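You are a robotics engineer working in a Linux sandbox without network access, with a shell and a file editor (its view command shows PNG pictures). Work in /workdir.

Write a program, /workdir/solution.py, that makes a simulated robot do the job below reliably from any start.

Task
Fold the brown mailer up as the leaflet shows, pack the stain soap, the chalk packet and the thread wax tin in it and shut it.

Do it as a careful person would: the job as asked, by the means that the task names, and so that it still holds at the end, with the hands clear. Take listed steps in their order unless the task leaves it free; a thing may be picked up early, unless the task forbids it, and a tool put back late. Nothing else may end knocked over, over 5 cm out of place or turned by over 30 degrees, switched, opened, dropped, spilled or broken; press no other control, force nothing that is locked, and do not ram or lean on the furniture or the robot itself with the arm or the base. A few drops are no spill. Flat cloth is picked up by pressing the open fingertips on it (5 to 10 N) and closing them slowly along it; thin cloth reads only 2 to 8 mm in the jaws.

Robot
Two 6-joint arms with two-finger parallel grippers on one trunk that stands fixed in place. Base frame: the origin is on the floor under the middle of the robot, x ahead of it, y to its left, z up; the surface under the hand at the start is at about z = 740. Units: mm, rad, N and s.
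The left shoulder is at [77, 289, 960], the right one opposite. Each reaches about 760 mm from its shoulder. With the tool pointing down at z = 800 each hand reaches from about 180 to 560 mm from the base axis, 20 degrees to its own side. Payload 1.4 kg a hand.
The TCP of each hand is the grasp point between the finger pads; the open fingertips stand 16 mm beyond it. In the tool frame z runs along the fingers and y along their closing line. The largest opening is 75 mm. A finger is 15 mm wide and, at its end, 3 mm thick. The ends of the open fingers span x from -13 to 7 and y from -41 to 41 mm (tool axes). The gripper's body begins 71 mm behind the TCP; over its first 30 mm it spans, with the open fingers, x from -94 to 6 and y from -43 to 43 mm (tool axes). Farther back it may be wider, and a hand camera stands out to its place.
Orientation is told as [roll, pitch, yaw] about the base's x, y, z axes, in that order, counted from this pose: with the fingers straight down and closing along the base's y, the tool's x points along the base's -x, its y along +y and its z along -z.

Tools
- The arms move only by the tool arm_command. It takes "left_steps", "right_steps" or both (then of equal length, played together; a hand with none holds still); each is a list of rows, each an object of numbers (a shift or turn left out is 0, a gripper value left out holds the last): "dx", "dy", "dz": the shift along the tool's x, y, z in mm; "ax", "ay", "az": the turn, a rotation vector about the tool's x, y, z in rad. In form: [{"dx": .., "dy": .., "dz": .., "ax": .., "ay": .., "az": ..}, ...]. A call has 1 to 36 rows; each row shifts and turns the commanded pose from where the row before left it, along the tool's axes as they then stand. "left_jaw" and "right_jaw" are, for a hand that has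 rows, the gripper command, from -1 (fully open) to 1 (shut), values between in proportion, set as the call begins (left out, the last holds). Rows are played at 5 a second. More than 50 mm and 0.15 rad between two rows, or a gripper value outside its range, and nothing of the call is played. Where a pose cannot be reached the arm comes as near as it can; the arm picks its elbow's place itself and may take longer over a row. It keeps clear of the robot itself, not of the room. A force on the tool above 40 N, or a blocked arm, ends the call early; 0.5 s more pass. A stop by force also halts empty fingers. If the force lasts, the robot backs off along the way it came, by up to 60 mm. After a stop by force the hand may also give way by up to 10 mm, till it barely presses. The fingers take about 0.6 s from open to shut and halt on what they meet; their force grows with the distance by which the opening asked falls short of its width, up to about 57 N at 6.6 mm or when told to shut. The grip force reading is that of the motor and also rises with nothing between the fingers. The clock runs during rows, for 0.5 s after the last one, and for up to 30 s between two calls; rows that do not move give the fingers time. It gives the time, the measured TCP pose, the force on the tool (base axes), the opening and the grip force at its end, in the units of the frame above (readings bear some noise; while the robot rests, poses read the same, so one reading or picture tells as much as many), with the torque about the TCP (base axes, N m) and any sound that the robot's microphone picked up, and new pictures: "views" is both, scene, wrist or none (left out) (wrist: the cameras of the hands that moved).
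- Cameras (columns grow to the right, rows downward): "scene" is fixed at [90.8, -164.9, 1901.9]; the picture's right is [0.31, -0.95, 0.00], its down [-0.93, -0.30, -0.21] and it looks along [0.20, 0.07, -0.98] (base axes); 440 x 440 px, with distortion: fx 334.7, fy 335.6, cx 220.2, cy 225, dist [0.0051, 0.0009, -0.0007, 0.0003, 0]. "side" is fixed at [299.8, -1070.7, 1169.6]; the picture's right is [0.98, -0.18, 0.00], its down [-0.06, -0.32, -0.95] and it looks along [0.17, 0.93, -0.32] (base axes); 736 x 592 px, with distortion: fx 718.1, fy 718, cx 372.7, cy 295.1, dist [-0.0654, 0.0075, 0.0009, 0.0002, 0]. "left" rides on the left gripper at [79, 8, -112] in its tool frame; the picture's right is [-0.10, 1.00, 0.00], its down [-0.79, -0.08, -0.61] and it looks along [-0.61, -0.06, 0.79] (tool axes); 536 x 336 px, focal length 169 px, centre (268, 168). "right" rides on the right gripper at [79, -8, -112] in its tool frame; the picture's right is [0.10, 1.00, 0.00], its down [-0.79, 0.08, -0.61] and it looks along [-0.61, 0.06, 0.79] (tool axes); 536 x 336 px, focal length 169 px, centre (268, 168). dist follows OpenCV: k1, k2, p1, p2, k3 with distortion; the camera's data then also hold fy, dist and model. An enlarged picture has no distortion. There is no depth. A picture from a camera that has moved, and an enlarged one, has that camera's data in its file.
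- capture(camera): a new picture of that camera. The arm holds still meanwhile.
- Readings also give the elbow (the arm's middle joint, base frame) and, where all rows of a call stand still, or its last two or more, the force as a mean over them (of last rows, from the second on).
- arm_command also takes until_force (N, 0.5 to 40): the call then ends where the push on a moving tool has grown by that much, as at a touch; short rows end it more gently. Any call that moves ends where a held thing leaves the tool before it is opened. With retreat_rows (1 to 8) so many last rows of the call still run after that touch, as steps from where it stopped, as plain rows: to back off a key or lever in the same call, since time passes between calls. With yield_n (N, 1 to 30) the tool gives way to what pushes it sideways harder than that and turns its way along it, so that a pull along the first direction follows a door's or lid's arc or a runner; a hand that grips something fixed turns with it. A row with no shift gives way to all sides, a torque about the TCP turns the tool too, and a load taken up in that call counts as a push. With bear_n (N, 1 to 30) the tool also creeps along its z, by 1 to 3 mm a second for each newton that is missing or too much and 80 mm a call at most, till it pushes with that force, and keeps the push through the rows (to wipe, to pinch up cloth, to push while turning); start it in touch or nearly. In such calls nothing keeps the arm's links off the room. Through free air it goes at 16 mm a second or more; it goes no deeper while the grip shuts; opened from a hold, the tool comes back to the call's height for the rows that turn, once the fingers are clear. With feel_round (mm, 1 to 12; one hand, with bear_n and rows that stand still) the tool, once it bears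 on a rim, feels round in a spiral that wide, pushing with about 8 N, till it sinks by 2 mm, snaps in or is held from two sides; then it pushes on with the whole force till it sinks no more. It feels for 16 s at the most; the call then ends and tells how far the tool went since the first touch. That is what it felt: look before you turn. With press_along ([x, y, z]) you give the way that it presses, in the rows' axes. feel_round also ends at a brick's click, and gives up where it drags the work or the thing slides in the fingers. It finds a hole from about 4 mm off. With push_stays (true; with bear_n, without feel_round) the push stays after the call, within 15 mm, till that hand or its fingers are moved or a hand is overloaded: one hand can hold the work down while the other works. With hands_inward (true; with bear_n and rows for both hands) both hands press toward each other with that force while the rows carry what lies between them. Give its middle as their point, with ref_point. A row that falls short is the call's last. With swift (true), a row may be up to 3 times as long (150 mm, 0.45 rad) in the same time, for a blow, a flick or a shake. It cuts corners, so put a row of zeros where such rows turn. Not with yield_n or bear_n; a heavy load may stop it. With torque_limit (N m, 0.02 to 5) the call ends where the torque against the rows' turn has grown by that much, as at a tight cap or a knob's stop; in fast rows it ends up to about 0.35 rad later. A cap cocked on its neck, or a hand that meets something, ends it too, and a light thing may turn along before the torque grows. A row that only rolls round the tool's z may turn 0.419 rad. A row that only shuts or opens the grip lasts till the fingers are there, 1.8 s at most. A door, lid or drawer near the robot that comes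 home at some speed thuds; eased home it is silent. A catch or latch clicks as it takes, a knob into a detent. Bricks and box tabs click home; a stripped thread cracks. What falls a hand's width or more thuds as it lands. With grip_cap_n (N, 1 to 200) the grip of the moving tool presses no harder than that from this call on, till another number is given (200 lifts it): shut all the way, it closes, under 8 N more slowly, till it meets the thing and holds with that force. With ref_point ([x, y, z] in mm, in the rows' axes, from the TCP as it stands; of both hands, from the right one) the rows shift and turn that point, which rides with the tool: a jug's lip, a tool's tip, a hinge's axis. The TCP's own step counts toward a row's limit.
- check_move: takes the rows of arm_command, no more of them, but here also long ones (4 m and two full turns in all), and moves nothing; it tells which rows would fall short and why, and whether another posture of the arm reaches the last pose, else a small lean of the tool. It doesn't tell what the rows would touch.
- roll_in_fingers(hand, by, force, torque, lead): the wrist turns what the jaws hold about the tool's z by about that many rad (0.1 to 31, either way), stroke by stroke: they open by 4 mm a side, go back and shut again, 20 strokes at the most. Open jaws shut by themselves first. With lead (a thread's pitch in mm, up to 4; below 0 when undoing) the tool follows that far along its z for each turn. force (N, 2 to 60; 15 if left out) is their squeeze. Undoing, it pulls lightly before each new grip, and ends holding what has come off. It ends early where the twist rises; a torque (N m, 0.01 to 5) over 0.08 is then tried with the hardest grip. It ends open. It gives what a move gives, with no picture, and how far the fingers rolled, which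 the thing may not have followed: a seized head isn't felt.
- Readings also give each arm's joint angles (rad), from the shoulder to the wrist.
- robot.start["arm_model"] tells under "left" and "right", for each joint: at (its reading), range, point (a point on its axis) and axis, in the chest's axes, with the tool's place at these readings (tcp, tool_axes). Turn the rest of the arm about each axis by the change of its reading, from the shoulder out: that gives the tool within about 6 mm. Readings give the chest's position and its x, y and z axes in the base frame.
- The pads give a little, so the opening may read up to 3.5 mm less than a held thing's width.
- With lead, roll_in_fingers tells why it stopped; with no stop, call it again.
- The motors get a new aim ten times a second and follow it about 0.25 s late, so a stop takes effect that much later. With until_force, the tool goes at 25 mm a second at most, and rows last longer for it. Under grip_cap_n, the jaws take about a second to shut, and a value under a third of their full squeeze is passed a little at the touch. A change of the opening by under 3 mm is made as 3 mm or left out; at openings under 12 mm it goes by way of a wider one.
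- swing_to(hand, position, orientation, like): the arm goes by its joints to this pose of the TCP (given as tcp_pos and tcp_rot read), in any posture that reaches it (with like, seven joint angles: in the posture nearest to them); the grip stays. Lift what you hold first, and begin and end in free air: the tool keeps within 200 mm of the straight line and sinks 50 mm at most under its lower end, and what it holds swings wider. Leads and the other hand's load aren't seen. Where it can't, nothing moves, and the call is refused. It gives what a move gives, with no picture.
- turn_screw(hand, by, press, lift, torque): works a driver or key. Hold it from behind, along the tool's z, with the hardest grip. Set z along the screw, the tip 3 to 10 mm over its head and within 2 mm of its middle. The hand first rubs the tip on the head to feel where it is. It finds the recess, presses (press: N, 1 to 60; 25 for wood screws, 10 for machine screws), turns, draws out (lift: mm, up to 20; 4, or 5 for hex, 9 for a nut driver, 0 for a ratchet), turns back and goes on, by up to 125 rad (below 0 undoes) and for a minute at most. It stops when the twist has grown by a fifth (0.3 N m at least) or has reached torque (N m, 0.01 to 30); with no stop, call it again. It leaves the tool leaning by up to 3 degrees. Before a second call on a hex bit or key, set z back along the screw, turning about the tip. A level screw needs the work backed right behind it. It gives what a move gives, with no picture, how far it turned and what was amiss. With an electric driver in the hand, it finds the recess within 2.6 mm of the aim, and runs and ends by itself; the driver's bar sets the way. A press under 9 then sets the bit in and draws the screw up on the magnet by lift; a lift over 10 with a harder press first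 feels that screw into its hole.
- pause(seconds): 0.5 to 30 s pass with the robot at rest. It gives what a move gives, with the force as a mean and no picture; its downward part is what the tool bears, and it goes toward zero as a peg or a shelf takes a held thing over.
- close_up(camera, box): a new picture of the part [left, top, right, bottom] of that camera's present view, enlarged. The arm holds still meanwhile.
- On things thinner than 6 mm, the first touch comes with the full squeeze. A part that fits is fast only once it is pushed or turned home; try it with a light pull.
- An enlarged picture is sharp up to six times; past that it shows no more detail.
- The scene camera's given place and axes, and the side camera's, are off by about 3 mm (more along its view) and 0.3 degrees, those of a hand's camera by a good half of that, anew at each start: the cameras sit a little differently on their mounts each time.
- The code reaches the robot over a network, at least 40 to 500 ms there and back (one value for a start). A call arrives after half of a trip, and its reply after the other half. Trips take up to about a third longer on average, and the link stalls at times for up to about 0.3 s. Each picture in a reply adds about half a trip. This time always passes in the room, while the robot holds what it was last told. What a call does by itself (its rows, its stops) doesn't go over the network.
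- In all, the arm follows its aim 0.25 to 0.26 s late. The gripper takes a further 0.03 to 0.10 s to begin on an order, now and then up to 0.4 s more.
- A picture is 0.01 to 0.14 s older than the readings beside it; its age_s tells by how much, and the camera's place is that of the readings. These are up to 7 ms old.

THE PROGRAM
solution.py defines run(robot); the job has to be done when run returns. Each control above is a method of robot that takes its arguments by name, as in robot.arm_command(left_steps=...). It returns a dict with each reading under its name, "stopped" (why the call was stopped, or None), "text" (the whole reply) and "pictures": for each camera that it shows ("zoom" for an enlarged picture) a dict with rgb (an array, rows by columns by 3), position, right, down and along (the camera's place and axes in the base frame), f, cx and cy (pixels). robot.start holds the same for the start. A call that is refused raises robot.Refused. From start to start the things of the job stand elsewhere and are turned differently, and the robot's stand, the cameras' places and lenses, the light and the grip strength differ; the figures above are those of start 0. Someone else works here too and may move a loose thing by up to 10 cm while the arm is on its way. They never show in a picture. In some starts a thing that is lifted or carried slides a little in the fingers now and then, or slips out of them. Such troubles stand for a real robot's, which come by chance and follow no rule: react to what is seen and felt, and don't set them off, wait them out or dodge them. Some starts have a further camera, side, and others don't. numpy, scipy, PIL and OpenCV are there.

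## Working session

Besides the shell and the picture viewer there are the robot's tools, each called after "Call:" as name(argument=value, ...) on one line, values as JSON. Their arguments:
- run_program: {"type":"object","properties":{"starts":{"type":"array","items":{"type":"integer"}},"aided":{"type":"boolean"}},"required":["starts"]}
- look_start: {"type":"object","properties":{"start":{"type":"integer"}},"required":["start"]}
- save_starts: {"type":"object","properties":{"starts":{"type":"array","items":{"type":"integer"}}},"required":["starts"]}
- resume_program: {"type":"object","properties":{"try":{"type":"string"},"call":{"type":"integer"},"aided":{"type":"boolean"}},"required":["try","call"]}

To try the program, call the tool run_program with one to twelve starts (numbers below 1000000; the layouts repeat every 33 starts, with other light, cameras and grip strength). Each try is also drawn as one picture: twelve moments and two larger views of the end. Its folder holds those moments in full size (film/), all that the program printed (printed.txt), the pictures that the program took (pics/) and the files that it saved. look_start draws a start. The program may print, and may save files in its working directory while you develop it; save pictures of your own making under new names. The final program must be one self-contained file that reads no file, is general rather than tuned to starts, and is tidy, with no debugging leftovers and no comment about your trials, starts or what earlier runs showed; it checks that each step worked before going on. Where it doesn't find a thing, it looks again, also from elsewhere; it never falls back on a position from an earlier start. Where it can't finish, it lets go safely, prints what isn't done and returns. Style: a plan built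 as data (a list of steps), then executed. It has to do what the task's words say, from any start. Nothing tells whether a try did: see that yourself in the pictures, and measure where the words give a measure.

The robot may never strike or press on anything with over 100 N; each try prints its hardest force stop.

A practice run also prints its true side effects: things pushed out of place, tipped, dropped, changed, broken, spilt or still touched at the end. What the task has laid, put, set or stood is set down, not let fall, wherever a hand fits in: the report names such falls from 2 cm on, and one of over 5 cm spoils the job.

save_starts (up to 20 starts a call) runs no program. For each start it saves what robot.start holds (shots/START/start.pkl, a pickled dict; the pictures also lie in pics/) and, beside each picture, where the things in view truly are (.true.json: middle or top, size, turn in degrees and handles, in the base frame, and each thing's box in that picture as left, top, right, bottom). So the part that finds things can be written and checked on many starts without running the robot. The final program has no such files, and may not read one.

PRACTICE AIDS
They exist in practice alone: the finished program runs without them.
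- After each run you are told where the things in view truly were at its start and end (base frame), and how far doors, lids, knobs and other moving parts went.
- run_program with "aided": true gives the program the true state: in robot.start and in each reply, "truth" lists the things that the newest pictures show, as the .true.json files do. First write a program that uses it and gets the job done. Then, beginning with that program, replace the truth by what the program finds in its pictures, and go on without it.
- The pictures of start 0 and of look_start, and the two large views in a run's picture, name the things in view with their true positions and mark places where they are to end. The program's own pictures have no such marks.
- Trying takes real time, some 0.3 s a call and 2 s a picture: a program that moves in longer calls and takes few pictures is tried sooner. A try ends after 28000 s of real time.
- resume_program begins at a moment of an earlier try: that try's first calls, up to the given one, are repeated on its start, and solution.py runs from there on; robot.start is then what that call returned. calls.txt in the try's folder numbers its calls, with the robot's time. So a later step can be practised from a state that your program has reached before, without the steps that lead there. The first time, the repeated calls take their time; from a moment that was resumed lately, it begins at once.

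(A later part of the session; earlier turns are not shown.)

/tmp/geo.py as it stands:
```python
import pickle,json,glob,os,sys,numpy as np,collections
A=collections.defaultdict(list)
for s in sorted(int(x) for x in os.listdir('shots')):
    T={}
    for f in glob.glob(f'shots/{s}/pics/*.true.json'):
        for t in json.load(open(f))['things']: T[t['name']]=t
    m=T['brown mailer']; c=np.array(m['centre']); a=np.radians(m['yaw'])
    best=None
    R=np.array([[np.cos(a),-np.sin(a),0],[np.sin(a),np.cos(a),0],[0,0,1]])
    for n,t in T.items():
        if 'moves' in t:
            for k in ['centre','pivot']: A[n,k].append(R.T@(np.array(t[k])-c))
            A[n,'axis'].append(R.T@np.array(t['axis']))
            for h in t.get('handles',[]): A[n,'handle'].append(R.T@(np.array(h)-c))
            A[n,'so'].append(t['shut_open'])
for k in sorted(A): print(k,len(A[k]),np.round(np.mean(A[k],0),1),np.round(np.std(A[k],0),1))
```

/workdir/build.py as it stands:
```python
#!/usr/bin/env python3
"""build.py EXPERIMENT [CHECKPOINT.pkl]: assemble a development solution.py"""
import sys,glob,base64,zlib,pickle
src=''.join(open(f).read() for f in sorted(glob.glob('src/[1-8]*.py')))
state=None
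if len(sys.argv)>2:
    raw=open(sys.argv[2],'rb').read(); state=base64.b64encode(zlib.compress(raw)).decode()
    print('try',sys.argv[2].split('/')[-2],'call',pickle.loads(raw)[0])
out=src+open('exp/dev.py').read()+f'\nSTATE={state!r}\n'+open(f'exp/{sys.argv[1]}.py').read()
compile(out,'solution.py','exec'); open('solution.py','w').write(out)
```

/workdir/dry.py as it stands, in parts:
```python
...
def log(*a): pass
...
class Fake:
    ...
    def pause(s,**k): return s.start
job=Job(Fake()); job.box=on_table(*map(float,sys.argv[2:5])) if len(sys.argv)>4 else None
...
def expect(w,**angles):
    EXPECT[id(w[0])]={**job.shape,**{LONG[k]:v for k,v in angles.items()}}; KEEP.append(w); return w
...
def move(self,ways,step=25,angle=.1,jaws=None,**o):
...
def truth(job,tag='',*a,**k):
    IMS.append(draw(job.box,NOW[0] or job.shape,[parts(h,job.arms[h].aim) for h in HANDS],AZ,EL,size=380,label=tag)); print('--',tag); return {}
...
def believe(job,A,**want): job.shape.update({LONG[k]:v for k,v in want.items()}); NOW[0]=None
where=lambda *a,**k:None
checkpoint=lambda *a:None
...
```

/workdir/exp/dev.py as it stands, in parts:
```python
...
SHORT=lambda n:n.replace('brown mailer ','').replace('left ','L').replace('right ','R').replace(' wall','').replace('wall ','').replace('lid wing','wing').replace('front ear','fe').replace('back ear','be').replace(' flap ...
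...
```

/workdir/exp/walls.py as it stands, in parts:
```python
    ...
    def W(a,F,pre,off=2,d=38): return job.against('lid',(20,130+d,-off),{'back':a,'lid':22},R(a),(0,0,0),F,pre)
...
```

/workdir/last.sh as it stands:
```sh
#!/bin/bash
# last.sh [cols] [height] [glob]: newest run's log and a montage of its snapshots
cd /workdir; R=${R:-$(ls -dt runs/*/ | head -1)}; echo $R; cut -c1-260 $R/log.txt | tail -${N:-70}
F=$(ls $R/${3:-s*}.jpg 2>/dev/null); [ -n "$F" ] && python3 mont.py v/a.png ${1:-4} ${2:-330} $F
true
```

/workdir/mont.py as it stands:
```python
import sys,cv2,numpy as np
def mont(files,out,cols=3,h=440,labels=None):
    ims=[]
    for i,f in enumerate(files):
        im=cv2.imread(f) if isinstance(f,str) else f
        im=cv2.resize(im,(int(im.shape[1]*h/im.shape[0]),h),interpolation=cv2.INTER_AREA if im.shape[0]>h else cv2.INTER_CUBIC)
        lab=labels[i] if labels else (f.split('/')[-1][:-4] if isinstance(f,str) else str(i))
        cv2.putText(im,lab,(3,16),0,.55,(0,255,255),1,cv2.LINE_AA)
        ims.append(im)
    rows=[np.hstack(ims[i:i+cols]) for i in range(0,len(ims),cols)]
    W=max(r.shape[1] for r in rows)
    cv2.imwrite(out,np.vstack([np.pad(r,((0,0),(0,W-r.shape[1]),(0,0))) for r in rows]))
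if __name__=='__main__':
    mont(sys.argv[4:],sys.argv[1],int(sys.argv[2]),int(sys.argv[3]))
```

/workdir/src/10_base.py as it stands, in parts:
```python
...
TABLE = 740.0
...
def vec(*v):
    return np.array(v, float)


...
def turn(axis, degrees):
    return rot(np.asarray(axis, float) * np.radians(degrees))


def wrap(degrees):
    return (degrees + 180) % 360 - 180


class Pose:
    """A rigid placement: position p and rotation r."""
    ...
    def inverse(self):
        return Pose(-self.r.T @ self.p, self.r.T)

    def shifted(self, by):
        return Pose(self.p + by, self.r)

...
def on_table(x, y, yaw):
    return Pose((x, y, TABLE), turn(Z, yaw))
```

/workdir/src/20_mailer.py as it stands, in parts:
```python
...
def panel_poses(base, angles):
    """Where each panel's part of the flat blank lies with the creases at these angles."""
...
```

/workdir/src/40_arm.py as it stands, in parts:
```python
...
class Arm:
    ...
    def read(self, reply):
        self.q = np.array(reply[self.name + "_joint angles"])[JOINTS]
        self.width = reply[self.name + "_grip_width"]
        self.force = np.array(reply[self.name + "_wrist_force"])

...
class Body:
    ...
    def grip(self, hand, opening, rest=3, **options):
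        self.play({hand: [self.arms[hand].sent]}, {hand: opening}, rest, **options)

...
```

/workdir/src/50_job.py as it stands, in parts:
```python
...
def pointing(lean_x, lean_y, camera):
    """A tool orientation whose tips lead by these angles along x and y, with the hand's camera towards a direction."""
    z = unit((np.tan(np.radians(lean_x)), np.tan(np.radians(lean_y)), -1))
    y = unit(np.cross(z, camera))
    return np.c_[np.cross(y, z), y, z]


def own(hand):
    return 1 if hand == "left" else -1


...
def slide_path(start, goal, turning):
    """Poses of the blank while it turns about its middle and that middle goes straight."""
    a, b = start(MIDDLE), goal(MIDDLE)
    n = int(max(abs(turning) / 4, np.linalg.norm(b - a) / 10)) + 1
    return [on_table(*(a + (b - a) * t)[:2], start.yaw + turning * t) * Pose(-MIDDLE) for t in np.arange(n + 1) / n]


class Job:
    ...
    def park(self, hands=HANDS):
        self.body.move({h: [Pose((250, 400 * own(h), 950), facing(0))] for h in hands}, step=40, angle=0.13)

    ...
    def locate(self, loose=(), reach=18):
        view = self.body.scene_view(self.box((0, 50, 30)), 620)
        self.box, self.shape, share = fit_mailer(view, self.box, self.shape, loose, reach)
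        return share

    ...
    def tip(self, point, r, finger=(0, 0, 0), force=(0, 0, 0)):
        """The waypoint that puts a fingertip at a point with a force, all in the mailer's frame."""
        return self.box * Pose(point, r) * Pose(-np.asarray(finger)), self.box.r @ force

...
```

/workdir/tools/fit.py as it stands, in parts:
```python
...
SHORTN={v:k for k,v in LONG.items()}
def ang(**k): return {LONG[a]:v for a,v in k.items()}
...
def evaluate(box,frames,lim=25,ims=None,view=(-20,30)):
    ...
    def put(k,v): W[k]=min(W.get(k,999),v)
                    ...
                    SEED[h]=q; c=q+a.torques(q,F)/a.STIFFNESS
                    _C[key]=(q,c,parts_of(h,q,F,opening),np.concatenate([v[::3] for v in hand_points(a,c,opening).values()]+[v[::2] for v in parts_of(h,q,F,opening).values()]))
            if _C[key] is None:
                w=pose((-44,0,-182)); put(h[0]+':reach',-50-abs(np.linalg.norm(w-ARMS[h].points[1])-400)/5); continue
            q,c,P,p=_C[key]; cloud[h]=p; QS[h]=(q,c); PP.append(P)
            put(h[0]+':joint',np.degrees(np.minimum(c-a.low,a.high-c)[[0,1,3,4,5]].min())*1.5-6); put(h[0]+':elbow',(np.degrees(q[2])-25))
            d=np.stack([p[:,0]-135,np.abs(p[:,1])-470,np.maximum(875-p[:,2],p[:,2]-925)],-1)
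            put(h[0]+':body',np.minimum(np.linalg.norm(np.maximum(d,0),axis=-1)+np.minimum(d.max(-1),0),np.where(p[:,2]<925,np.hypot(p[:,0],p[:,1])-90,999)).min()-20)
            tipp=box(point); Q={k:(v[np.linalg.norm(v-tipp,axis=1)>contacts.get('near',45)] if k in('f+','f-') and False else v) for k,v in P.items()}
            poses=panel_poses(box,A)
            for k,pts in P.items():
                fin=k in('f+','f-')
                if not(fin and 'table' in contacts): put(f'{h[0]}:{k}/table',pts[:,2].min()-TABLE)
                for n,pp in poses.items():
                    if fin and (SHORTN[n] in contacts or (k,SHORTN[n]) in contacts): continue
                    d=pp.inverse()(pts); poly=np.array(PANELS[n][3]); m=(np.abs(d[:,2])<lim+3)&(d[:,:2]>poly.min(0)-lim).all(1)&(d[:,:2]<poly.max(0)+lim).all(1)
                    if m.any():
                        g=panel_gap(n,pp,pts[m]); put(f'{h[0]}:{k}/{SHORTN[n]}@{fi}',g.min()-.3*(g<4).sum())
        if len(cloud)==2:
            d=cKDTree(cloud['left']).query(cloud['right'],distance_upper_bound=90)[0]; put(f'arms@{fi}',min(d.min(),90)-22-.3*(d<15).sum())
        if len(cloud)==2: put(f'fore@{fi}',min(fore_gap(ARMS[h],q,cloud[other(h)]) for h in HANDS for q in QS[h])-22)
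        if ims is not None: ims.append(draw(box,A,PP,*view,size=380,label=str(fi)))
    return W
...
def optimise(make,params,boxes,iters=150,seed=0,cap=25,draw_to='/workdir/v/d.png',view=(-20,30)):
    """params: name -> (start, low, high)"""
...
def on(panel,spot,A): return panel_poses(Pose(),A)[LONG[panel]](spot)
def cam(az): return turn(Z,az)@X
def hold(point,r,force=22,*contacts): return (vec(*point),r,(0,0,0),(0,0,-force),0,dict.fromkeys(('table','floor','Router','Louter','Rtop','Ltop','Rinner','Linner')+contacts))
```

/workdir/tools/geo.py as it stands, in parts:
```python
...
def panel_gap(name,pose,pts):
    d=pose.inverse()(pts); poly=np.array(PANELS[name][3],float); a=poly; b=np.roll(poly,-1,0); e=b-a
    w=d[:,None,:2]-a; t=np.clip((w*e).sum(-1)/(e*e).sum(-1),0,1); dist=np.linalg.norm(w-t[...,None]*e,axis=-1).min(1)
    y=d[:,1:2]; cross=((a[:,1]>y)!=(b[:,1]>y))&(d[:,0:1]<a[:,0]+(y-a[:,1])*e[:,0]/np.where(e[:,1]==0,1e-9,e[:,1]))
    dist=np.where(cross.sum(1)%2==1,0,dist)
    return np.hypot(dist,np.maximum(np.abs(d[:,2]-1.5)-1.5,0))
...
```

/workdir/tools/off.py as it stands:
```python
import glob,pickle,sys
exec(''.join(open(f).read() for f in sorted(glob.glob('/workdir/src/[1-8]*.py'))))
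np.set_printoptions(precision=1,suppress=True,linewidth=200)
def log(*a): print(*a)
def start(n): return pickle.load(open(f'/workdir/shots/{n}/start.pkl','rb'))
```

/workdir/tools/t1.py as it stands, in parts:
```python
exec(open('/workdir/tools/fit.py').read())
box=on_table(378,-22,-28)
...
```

View /workdir/v/d.png

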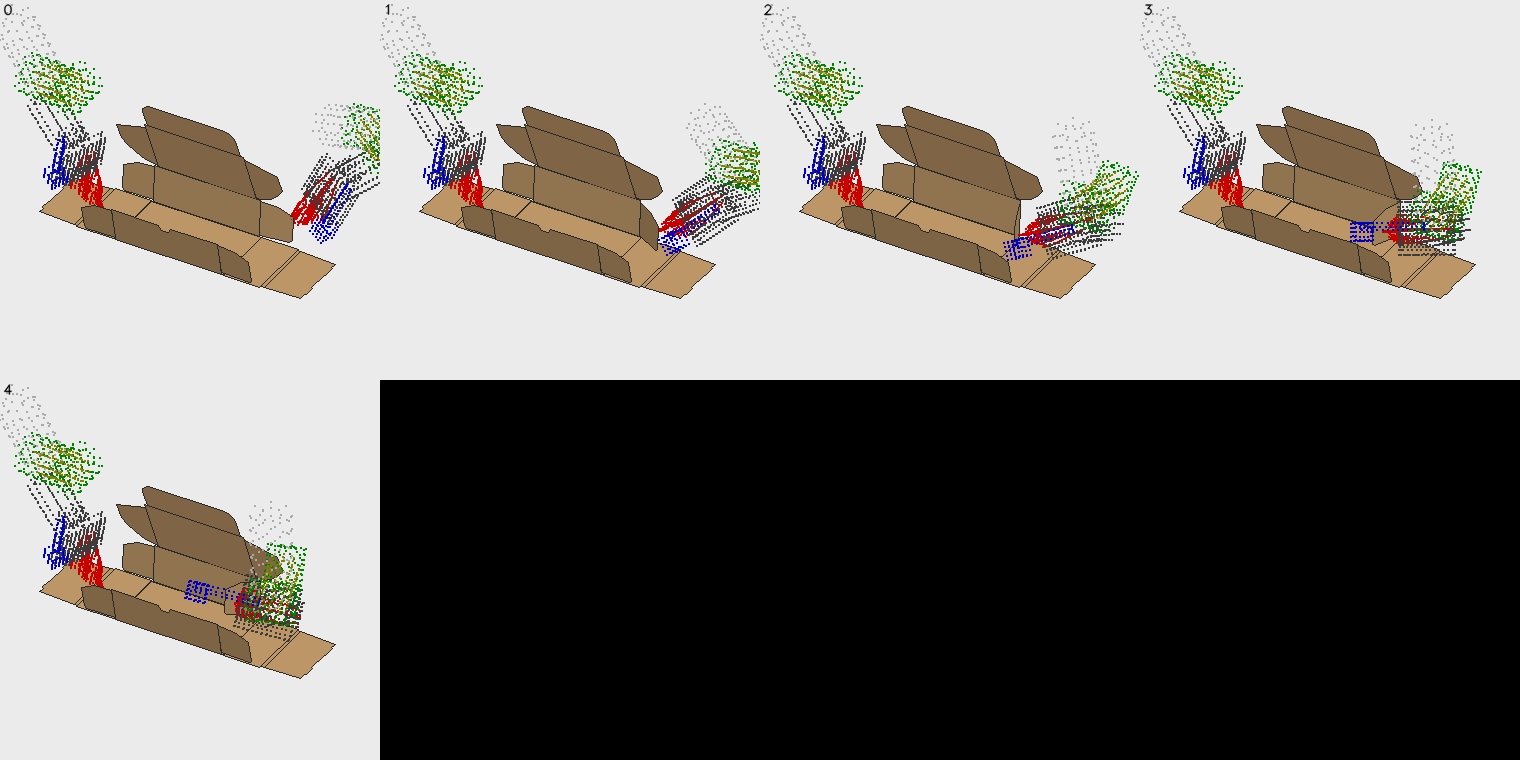

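```bash
cd /workdir && python3 - <<'E'
s=open('tools/fit.py').read()
s=s.replace("                    if fin and (SHORTN[n] in contacts or (k,SHORTN[n]) in contacts): continue","""                    if fin and (contacts.get(SHORTN[n])=='out' or contacts.get((k,SHORTN[n]))=='out'):
                        d=pp.inverse()(pts); flat=d*[1,1,0]+[0,0,1.5]; m=panel_gap(n,Pose(),flat)<.1
                        pen=d[m&(d[:,2]<25),2].max() if (m&(d[:,2]<25)).any() else -30
                        put(f'{h[0]}:pen{k}/{SHORTN[n]}@{fi}',25-3*max(0,pen))
                    if fin and (SHORTN[n] in contacts or (k,SHORTN[n]) in contacts): continue""")
open('tools/fit.py','w').write(s)
E
cat > tools/o2.py <<'E'
exec(open('/workdir/tools/fit.py').read())
BOX=[on_table(410,0,-90)]
S=dict(front=78,back=86,lid=26,Rbe=80,Lbe=80)
H=hold((-150,-10,3),pointing(25,12,cam(-90)),16)
def make(a0,a1,a2,b0,b1,b2,c0,c2,rad,z):
    F=[]
    for a in (-8,30,70,110,150):
        A=ang(**S,Rfe=a); I=lambda *v:np.interp(a,[-8,70,150][::1 if len(v)==3 else 2],v)
        F.append((A,{'left':H,'right':(on('Rfe',(100+rad,-61.5-z,-7),A),pointing(I(a0,a1,a2),I(b0,b1,b2),cam(I(c0,c2))),(0,0,0),(0,0,0),0,{'Rfe':'out'})}))
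    return F
for c in (-180,-90,-30):
  optimise(make,dict(a0=(-5,-55,20),a1=(-15,-55,20),a2=(-25,-50,20),b0=(20,-10,40),b1=(20,-10,45),b2=(10,-20,40),c0=(c,-220,20),c2=(c,-220,20),rad=(42,38,48),z=(35,28,40)),BOX,iters=350,view=(30,35))
E
python3 tools/o2.py
```

```text
{'a0': -8, 'a1': -16, 'a2': -26, 'b0': 28, 'b1': 14, 'b2': 7, 'c0': -160, 'c2': -167, 'rad': 42, 'z': 37} 
   0|l:body/Lwing@0=5 0|l:body/Lwing@1=5 0|l:body/Lwing@2=5 0|l:body/Lwing@3=5 0|l:body/Lwing@4=5 0|r:f-/front@4=17 0|r:j5/Rwing@4=23 0|r:joint=25
{'a0': -25, 'a1': -39, 'a2': -50, 'b0': 17, 'b1': 33, 'b2': 31, 'c0': 20, 'c2': -56, 'rad': 41, 'z': 38} 
   0|l:body/Lwing@0=5 0|l:body/Lwing@1=5 0|l:body/Lwing@2=5 0|l:body/Lwing@3=5 0|l:body/Lwing@4=5 0|r:f+/front@4=7 0|r:f-/front@4=11 0|r:body/Rwing@3=21
{'a0': -17, 'a1': -36, 'a2': -47, 'b0': 27, 'b1': 13, 'b2': -8, 'c0': 20, 'c2': 12, 'rad': 43, 'z': 37} 
   0|l:body/Lwing@0=5 0|l:body/Lwing@1=5 0|l:body/Lwing@2=5 0|l:body/Lwing@3=5 0|l:body/Lwing@4=5 0|r:f+/front@4=24 0|r:penf+/Rfe@0=25 0|r:penf-/Rfe@0=25
```

```bash
cd /workdir && cat > exp/ears.py <<'E'
def cam(az): return turn(Z,az)@X
def mirror(hand,lx,ly,az):
    s=-own(hand); return pointing(s*lx,ly,cam(az)*vec(s,1,1))
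def carry(job,goal):
    b=job.body;h='left'; a=job.shape['front']; r=pointing(12,90-a,-X)
    spot=panel_poses(Pose(),job.shape)['front']((-45,-100,1.5))
    b.move({h:[job.tip((-220,-20,200),r),job.tip(spot-90*r[:,2],r)]},jaws={h:40},step=40,angle=.13)
    b.move({h:[job.tip(spot,r)]},step=15); where(job,h)
    b.grip(h,0,grip_cap_n=25); truth(job,'pinch'); where(job,h)
    start=job.box; W=[]
    for p in slide_path(start,goal,wrap(goal.yaw-start.yaw)):
        job.box=p; W.append(job.tip(spot,r,force=-2*Z))
    b.move({h:W},step=12); where(job,h)
    b.move({h:[job.tip(spot,r)]}); b.grip(h,40); b.move({h:[job.tip(spot-90*r[:,2],r),job.tip((-220,-60,160),r)]},grip_cap_n=200)
def ear(job,h,which,top=160,wait=0):
    b=job.body; s=-own(h); name=f'{h} {which} ear'; k=1 if which=='back' else -1
    T={'back':([-49,-53,-40],[-9,30,45],[-78,-125,-172],38,30),'front':([-8,-16,-26],[28,14,7],[-165,-165,-165],42,37)}[which]
    R=lambda a:mirror(h,*(np.interp(a,[-8,70,150],t) for t in T[:3]))
    def U(a,F,off=6):
        pose=panel_poses(Pose(),{**job.shape,name:a})[name]
        return expect(job.tip(pose((s*(100+T[3]),k*(61.5+T[4]),-off)),R(a),force=F*pose.r[:,2]),**{SHORT(name):min(a,150)})
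    a0=job.shape.get(name,0); p=U(a0,0,22)
    b.move({h:[p[0].shifted(-80*p[0].r[:,2])]},jaws={h:0},step=40,angle=.13)
    b.move({h:[p]},step=15); truth(job,'pre '+SHORT(name),side=False)
    b.move({h:[U(a0,.5)]+[U(a,2.2) for a in range(10,91,10)]},step=8); truth(job,'90'); where(job,h)
    b.move({h:[U(a,2.4) for a in range(100,top+1,10)]},step=8); truth(job,'top'); where(job,h)
    if wait: b.robot.pause(seconds=wait)
    p=U(75,0,22)
    b.move({h:[U(a,0) for a in range(150,79,-10)]+[p,p[0].shifted(-70*p[0].r[:,2])]},step=15); believe(job,truth(job,'rel',side=False),**{SHORT(name):82})
def experiment(job):
    carry(job,on_table(410,0,-90)); job.park(); believe(job,truth(job,'B')); log(job.locate(),job.box.p,job.box.yaw); checkpoint(job,'B')
    job.body.move({'left':[job.tip((-260,-20,140),mirror('right',31,7,-60))]},step=40,angle=.13)
    job.hold('left',(-155,-10),mirror('right',31,7,-60),22)
    ear(job,'right','back'); job.body.move({'right':[job.tip((200,-90,140),mirror('right',-15,25,-165))]},step=40,angle=.13); ear(job,'right','front')
def dry(job):
    believe(job,{},front=76,back=89,lid=26,Lfe=-8,Rfe=-8); experiment(job)
E
./dry.py ears 378 -22 -28 2>&1 | cut -c1-150; ./build.py ears runs/037_start14/ck_walls.pkl
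```

```text
          l arms 125 body 28 J 17 | 
          l arms 125 body 31 J 22 | 
-- pinch
          l arms 147 body 39 J 35 | l:f+/front=0 l:f-/front=0
          l arms 296 body 114 J 57 | l:f+/front=0 l:f-/front=0
          l arms 298 body 114 J 45 | 
          lr arms 471 body 114 J 16 | 
-- B
          l arms 548 body 114 J 17 | 
          l arms 545 body 114 J 42 | 
          l arms 528 body 114 J 57 | l:f+/Louter=0 l:f+/Ltop=5 l:f-/Louter=0
          r arms 376 body 132 J 15 | 
          r arms 313 body 133 J 18 | l:f+/Ltop=5
-- pre Rbe
          r arms 260 body 133 J 36 | l:f+/Ltop=5 r:f+/Rbe=0 r:f-/Rbe=0
-- 90
          r arms 212 body 126 J 20 | l:f+/Ltop=5 r:f+/Rbe=0 r:f-/Rbe=0 r:body/Rwing=8
-- top
          r arms 216 body 123 J 21 | l:f+/Ltop=5 r:f+/Rbe=1 r:f-/Rbe=2
-- rel
          r arms 337 body 98 J 28 | 
          r arms 269 body 42 J 13 | 
          r arms 231 body 41 J 14 | l:f+/Ltop=5
-- pre Rfe
          r arms 229 body 65 J 17 | l:f+/Ltop=5 r:f+/Rfe=0 r:f-/Rfe=0
-- 90
          r arms 208 body 133 J 21 | l:f+/Ltop=5 r:f+/Rfe=0 r:f-/Rfe=0
-- top
          r arms 215 body 133 J 22 | l:f+/Ltop=5 r:f+/Rfe=0 r:f-/Rfe=0
-- rel
try 037_start14 call 102
```

Call:
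resume_program(try="037_start14", call=102, aided=true)

```text
start 14: the program ran to its end; ended at 305 s after 16 calls; force stops 0; side effects: order box left side is still touched; picture: runs/038_start14/film.png
truly, at the start (base frame, mm): brown mailer middle [464.0, -52.0, 741.0], turned 4.0 degrees; stain soap middle [251.0, 278.0, 749.0], turned -108.0 degrees; brown mailer inside top [464.0, -48.0, 743.0], turned 4.0 degrees; chalk packet middle [346.0, 364.0, 748.0], turned -63.0 degrees; thread wax tin middle [315.0, -324.0, 748.0], turned 17.0 degrees; brown mailer left lid wing middle [334.0, 131.0, 741.0], turned to 0.0 degrees (shut 90.0, open 0.0); brown mailer left front ear middle [343.0, -154.0, 741.0], turned to -0.0 degrees (shut 90.0, open 0.0); brown mailer left back ear middle [331.0, 35.0, 741.0], turned to 0.0 degrees (shut 90.0, open 0.0); brown mailer left wall top middle [288.0, -63.0, 741.0], turned to 0.0 degrees (shut 90.0, open 0.0); brown mailer left outer wall middle [326.0, -60.0, 741.0], turned to 0.0 degrees (shut 90.0, open 0.0); brown mailer left inner wall middle [251.0, -65.0, 741.0], turned to 0.0 degrees (shut 90.0, open 0.0); brown mailer lid middle [452.0, 138.0, 741.0], turned to -0.0 degrees (shut 90.0, open 0.0); brown mailer tuck flap middle [446.0, 229.0, 741.0], turned to -0.0 degrees (shut 90.0, open 0.0); brown mailer back wall middle [458.0, 44.0, 741.0], turned to -0.0 degrees (shut 90.0, open 0.0); brown mailer front wall middle [470.0, -147.0, 741.0], turned to 0.0 degrees (shut 90.0, open 0.0); brown mailer right lid wing middle [570.0, 146.0, 741.0], turned to 0.0 degrees (shut 90.0, open 0.0)
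truly, at the end (base frame, mm): brown mailer middle [408.0, -3.0, 742.0], turned -90.0 degrees; stain soap middle [251.0, 278.0, 749.0], turned -108.0 degrees; brown mailer inside top [412.0, -3.0, 743.0], turned -90.0 degrees; chalk packet middle [346.0, 364.0, 748.0], turned -63.0 degrees; thread wax tin middle [315.0, -324.0, 748.0], turned 17.0 degrees; brown mailer left wall top middle [408.0, 173.0, 741.0], turned to 1.2 degrees (shut 90.0, open 0.0); brown mailer left outer wall middle [408.0, 135.0, 741.0], turned to -0.1 degrees (shut 90.0, open 0.0); brown mailer left inner wall middle [408.0, 211.0, 742.0], turned to -0.0 degrees (shut 90.0, open 0.0); brown mailer left front ear middle [335.0, 125.0, 773.0], turned to -8.2 degrees (shut 90.0, open 0.0); brown mailer left back ear middle [473.0, 125.0, 775.0], turned to -5.4 degrees (shut 90.0, open 0.0); brown mailer left lid wing middle [448.0, 115.0, 866.0], turned to 0.0 degrees (shut 90.0, open 0.0); brown mailer front wall middle [338.0, -3.0, 775.0], turned to 75.7 degrees (shut 90.0, open 0.0); brown mailer back wall middle [471.0, -2.0, 776.0], turned to 88.0 degrees (shut 90.0, open 0.0); brown mailer lid middle [448.0, -2.0, 865.0], turned to 26.0 degrees (shut 90.0, open 0.0); brown mailer tuck flap middle [410.0, -3.0, 948.0], turned to 1.3 degrees (shut 90.0, open 0.0); brown mailer right front ear middle [335.0, -130.0, 773.0], turned to -8.2 degrees (shut 90.0, open 0.0)
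truly, parts that move: brown mailer left lid wing turns from 90 (shut) to 0 (open) degrees: 0 at the start, 0 to 0.1 on the way, 0 at the end; brown mailer left front ear turns from 90 (shut) to 0 (open) degrees: -0 at the start, -8.3 to -0 on the way, -8.2 at the end; brown mailer left back ear turns from 90 (shut) to 0 (open) degrees: 0 at the start, -5.4 to 0.1 on the way, -5.4 at the end; brown mailer left wall top turns from 90 (shut) to 0 (open) degrees: 0 at the start, 0 to 1.2 on the way, 1.2 at the end; brown mailer left outer wall turns from 90 (shut) to 0 (open) degrees: 0 at the start, -0.1 to 0 on the way, -0.1 at the end; brown mailer left inner wall turns from 90 (shut) to 0 (open) degrees: 0 at the start, 0 to 0 on the way, -0 at the end; brown mailer lid turns from 90 (shut) to 0 (open) degrees: -0 at the start, -0 to 46.9 on the way, 26 at the end; brown mailer tuck flap turns from 90 (shut) to 0 (open) degrees: -0 at the start, -0.1 to 6.2 on the way, 1.3 at the end
```

```bash
cd /workdir && ./last.sh 6 240
```

```text
runs/038_start14/
     l tip [-49.5 -73.3  40.1] miss [-4.5 -2.2  1.3] read [ 0.3  0.9 -2.4] felt [ 0.2  0.6 -1. ] w 40.0
[107] pinch: front=75 back=89 Lfe=-8 Rfe=-8 Lbe=-5 lid=26 tuck=1 | ? Rbe,Router,Rtop,Rinner,Rwing | ([381.0, -21.0, 741.0], -28.0, 0)
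     l tip [-47.2 -71.8  38.4] miss [-2.2 -0.7 -0.4] read [-0.3  2.  -4.7] felt [-0.3  0.4 -0.2] w 2.5
     l tip [-43.3 -77.6  38.9] miss [ 1.7 -6.6  0.1] read [-3.2 -2.7  0.7] felt [-0.5  1.2 -4.3] w 2.5
[114] B: Lfe=-8 Rfe=-8 Rbe=-5 Rtop=-1 | ? front,back,Lbe,lid,tuck | ([408.0, -3.0, 741.0], -90.0, 0)
0.9 [406.2  -2.8 740. ] -89.7
checkpoint B at call 115
Traceback (most recent call last):
  File "solution.py", line 850, in run
    try: experiment(job)
         ~~~~~~~~~~^^^^^
  File "solution.py", line 887, in experiment
    ear(job,'right','back'); job.body.move({'right':[job.tip((200,-90,140),mirror('right',-15,25,-165))]},step=40,angle=.13); ear(job,'right','front')
    ~~~^^^^^^^^^^^^^^^^^^^^
  File "solution.py", line 876, in ear
    b.move({h:[p[0].shifted(-80*p[0].r[:,2])]},jaws={h:0},step=40,angle=.13)
    ~~~~~~^^^^^^^^^^^^^^^^^^^^^^^^^^^^^^^^^^^^^^^^^^^^^^^^^^^^^^^^^^^^^^^^^^
  File "solution.py", line 555, in move
    raise Failed(f"the {h} hand cannot reach {goal.p.round()}")
<run_path>.Failed: the right hand cannot reach [ 503. -198.  823.]
```

View /workdir/v/a.png

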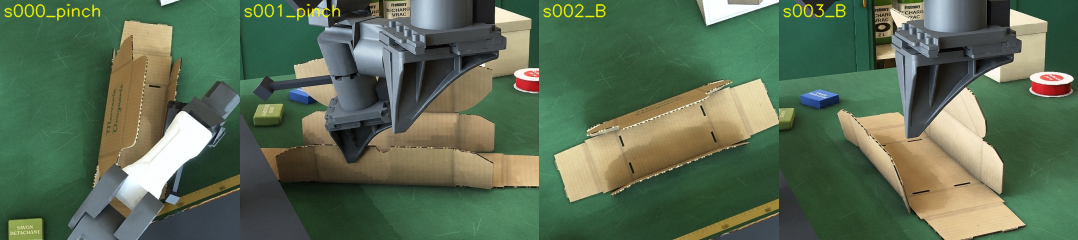

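```bash
cd /workdir && python3 - <<'E'
s=open('tools/fit.py').read()
s=s.replace("            tipp=box(point);","            if getattr(box,'leaflet',None): allp=np.concatenate(list(P.values())); put(h[0]+':leaflet',np.maximum(box.leaflet[0]+.28*(allp[:,2]-TABLE)-allp[:,0],allp[:,1]-box.leaflet[1]).min())\n            tipp=box(point);")
s+='''
def B(x,y,yaw,leaflet=None):
    b=on_table(x,y,yaw); b.leaflet=leaflet; return b
POSE_B=[B(372,0,-90,(555,-140)),B(405,0,-90)]
def back_off(fr,hand,by):
    A,H=fr; p,r,*rest=H[hand]; return (A,{**H,hand:(p+by if np.ndim(by) else p-by*r[:,2],r,*rest)})
'''
open('tools/fit.py','w').write(s)
E
cat > tools/o2.py <<'E'
exec(open('/workdir/tools/fit.py').read())
import sys
H=hold((-155,-10,3),pointing(31,7,cam(-60)),20)
def make(a0,a1,a2,b0,b1,b2,c0,c2,rad,z):
    F=[]
    for a in (-8,30,70,110,150):
        A=ang(**S,**{E:a}); I=lambda *v:np.interp(a,[-8,70,150][::1 if len(v)==3 else 2],v)
        F.append((A,{'left':H,'right':(on(E,(100+rad,k*(61.5+z),-7),A),pointing(I(a0,a1,a2),I(b0,b1,b2),cam(I(c0,c2))),(0,0,0),(0,0,0),0,{E:'out'})}))
    return F+[back_off(F[0],'right',vec(10,k*15,0))]
if sys.argv[1]=='b':
  S=dict(front=78,back=86,lid=26); E='Rbe'; k=1
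  for c in (-170,-90):
    optimise(make,dict(a0=(-42,-55,0),a1=(-45,-55,0),a2=(-35,-50,20),b0=(0,-15,30),b1=(25,-10,45),b2=(42,0,50),c0=(c,-220,20),c2=(-172,-220,20),rad=(40,37,48),z=(30,27,36)),POSE_B,iters=300,view=(30,35))
else:
  S=dict(front=78,back=86,lid=26,Rbe=80); E='Rfe'; k=-1
  optimise(make,dict(a0=(-8,-55,20),a1=(-15,-55,20),a2=(-25,-50,20),b0=(20,-10,40),b1=(14,-10,45),b2=(7,-20,40),c0=(-165,-220,20),c2=(-165,-220,20),rad=(42,38,48),z=(35,28,40)),POSE_B,iters=400,view=(30,35))
E
python3 tools/o2.py b & python3 tools/o2.py f > /tmp/f.txt; wait; cat /tmp/f.txt
```

```text
{'a0': -40, 'a1': -43, 'a2': -47, 'b0': 3, 'b1': 34, 'b2': 47, 'c0': -179, 'c2': -177, 'rad': 38, 'z': 34} 
   1|r:body/Rwing@4=18 0|r:body/Rwing@4=18 0|r:body/Rfe@3=18 1|r:body/Rfe@3=18 0|r:body/Rinner@4=19 1|r:body/Rinner@4=19 0|r:body/Rfe@4=20 1|r:body/Rfe@4=20
{'a0': -40, 'a1': -45, 'a2': -50, 'b0': 2, 'b1': 29, 'b2': 50, 'c0': -177, 'c2': -172, 'rad': 39, 'z': 35} 
   1|r:body/Rwing@4=18 0|r:body/Rwing@4=18 0|r:body/Rfe@4=18 1|r:body/Rfe@4=18 1|r:body/Rwing@2=19 0|r:body/Rwing@2=19 1|r:body/Rinner@4=20 0|r:body/Rinner@4=20
{'a0': -29, 'a1': -47, 'a2': -24, 'b0': 18, 'b1': 17, 'b2': 5, 'c0': -178, 'c2': -163, 'rad': 48, 'z': 40} 
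   0|r:f-/front@4=22 1|r:f-/front@4=22 1|r:j5/Rwing@4=24 1|r:body/Rwing@4=24 0|r:body/Rwing@4=24 0|r:j5/Rwing@4=24 0|r:joint=25 0|r:penf+/Rfe@0=25
```

```bash
cd /workdir && ls && wc -l src/*.py exp/*.py tools/*.py && cat src/10_base.py src/20_mailer.py
```

```text
build.py
dry.py
exp
last.sh
mont.py
pics
runs
shots
solution.py
src
start0
tools
v
   80 src/10_base.py
   79 src/20_mailer.py
  188 src/30_vision.py
  258 src/40_arm.py
  160 src/50_job.py
   86 exp/dev.py
   21 exp/e1.py
   20 exp/e10.py
   15 exp/e11.py
   29 exp/e12.py
   24 exp/e2.py
   14 exp/e3.py
   16 exp/e4.py
   47 exp/e5.py
   16 exp/e6.py
   39 exp/e7.py
   53 exp/e8.py
   59 exp/e9.py
   36 exp/ears.py
   74 exp/lib0.py
   59 exp/vis0.py
   55 exp/walls.py
   95 tools/fit.py
   23 tools/fitcol.py
   40 tools/fitcol2.py
   70 tools/geo.py
   13 tools/maps.py
   17 tools/o1.py
   16 tools/o2.py
    5 tools/off.py
    9 tools/t1.py
 1716 total
import cv2
import numpy as np
from scipy.optimize import least_squares

TABLE = 740.0
HANDS = ("left", "right")
X, Y, Z = np.eye(3)


class Failed(Exception):
    """A step could not be done."""


# ---------------------------------------------------------------- geometry

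def vec(*v):
    return np.array(v, float)


def unit(v):
    return np.asarray(v, float) / np.linalg.norm(v)


def rot(v):
    """Rotation matrix of a rotation vector."""
    return cv2.Rodrigues(np.asarray(v, float))[0]


def rotvec(m):
    v = vec(m[2, 1] - m[1, 2], m[0, 2] - m[2, 0], m[1, 0] - m[0, 1]) / 2
    s, c = np.linalg.norm(v), (np.trace(m) - 1) / 2
    if c < -0.99:
        return cv2.Rodrigues(m)[0].ravel()
    return v if s < 1e-9 else v / s * np.arctan2(s, c)


def turn(axis, degrees):
    return rot(np.asarray(axis, float) * np.radians(degrees))


def wrap(degrees):
    return (degrees + 180) % 360 - 180


class Pose:
    """A rigid placement: position p and rotation r."""

    def __init__(self, p=(0, 0, 0), r=np.eye(3)):
        self.p, self.r = np.array(p, float), np.array(r, float)

    def __mul__(self, other):
        return Pose(self.p + self.r @ other.p, self.r @ other.r)

    def __call__(self, points):
        return np.asarray(points, float) @ self.r.T + self.p

    def inverse(self):
        return Pose(-self.r.T @ self.p, self.r.T)

    def shifted(self, by):
        return Pose(self.p + by, self.r)

    def nudged(self, twist):
        return Pose(self.p + twist[:3], rot(twist[3:]) @ self.r)

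    def twist_to(self, other):
        return np.r_[other.p - self.p, rotvec(other.r @ self.r.T)]

    @property
    def yaw(self):
        return np.degrees(np.arctan2(self.r[1, 0], self.r[0, 0]))


def hinge(point, axis, degrees):
    r = turn(axis, degrees)
    return Pose(point - r @ point, r)


def on_table(x, y, yaw):
    return Pose((x, y, TABLE), turn(Z, yaw))


# ---------------------------------------------------------------- the mailer
# Its frame lies on the table under the middle of the floor panel: x runs to
# the right side wall, y to the back wall. Outlines are those of the flat blank.

CARD = 3.0


def _mirrored(outline):
    return [(-x, y) for x, y in outline[::-1]]


def _panels():
    """name -> (parent, point on the crease, axis of folding up, outline)"""
    front = [(0, -119.6), (5.5, -121), (9.7, -125.3), (11, -130.5), (100.2, -130.5), (100.2, -61.5)]
    tuck = [(87.4, 250), (87.4, 291.5), (85.8, 299.6), (80.6, 307), (73.8, 311.4), (65.7, 313)]
    ear = [(100.2, 64.9), (153.5, 64.9), (157.4, 68.7), (157.4, 112.7), (132, 126.5), (100.2, 128.3)]
    panels = {
        "floor": (None, None, None, [(103.3, -61.5), (103.3, 61.5), (-103.3, 61.5), (-103.3, -61.5)]),
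        "front": ("floor", (0, -61.5), -X, front + _mirrored(front[1:])),
        "back": ("floor", (0, 61.5), X, [(100.2, 61.5), (100.2, 130.6), (-100.2, 130.6), (-100.2, 61.5)]),
        "lid": ("back", (0, 130.6), X, [(92.6, 130.6), (92.6, 250), (-92.6, 250), (-92.6, 130.6)]),
        "tuck": ("lid", (0, 250), X, tuck + _mirrored(tuck)),
    }
    sided = {
        "front ear": ("front", 100, [(x, -y) for x, y in ear[::-1]]),
        "back ear": ("back", 100, ear),
        "wing": ("lid", 92.3, [(92.6, 133.7), (101, 134.8), (111, 138.3), (121, 145), (133, 157),
                               (143, 169.4), (151.9, 183.8), (151.9, 222.4), (92.6, 243.8)]),
        "outer": ("floor", 103.3, [(103.3, -62.8), (172.4, -62.8), (172.4, 62.8), (103.3, 62.8)]),
        "top": ("{} outer", 172.4, [(172.4, -59), (179.2, -58.8), (179.2, 58.8), (172.4, 59)]),
        "inner": ("{} top", 179.2, [(179.2, -58.8), (246, -55.7), (246, -44.3), (249, -42), (249, -22.5),
                                    (246, -20.2), (246, 20.2), (249, 22.5), (249, 42), (246, 44.3),
                                    (246, 55.7), (179.2, 58.8)]),
    }
    for side, sign in (("left", -1), ("right", 1)):
        for name, (parent, x, outline) in sided.items():
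            panels[f"{side} {name}"] = (parent.format(side), (sign * x, 0), -sign * Y,
                                        outline if sign > 0 else _mirrored(outline))
    return panels


PANELS = _panels()


def panel_poses(base, angles):
    """Where each panel's part of the flat blank lies with the creases at these angles."""
    poses = {"floor": base}
    for name, (parent, point, axis, _) in PANELS.items():
        if parent:
            poses[name] = poses[parent] * hinge(vec(*point, CARD / 2), axis, angles.get(name, 0))
    return poses


def rim_samples(outline, spacing):
    """Points along a counter-clockwise outline, with their outward normals."""
    points, normals = [], []
    for a, b in zip(outline, outline[1:] + outline[:1]):
        a, b = vec(*a, 0), vec(*b, 0)
        length = np.linalg.norm(b - a)
        if length > 6:
            n = max(1, int(length / spacing))
            along = (b - a) / length
            points += [a + along * (1.5 + (length - 3) * (i + 0.5) / n) for i in range(n)]
            normals += [np.cross(along, Z)] * n
    return np.array(points).reshape(-1, 3), np.array(normals).reshape(-1, 3)


def _blank_rim():
    polygons = [np.array(p[3], np.float32) for p in PANELS.values()]
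    samples = [rim_samples(p[3], 4) for p in PANELS.values()]
    points, normals = (np.concatenate(s) for s in zip(*samples))
    free = [all(cv2.pointPolygonTest(g, tuple(p[:2]), False) < 0 for g in polygons)
            for p in points + 5 * normals]
    return points[free] + CARD * Z, normals[free]


BLANK_RIM = _blank_rim()
```

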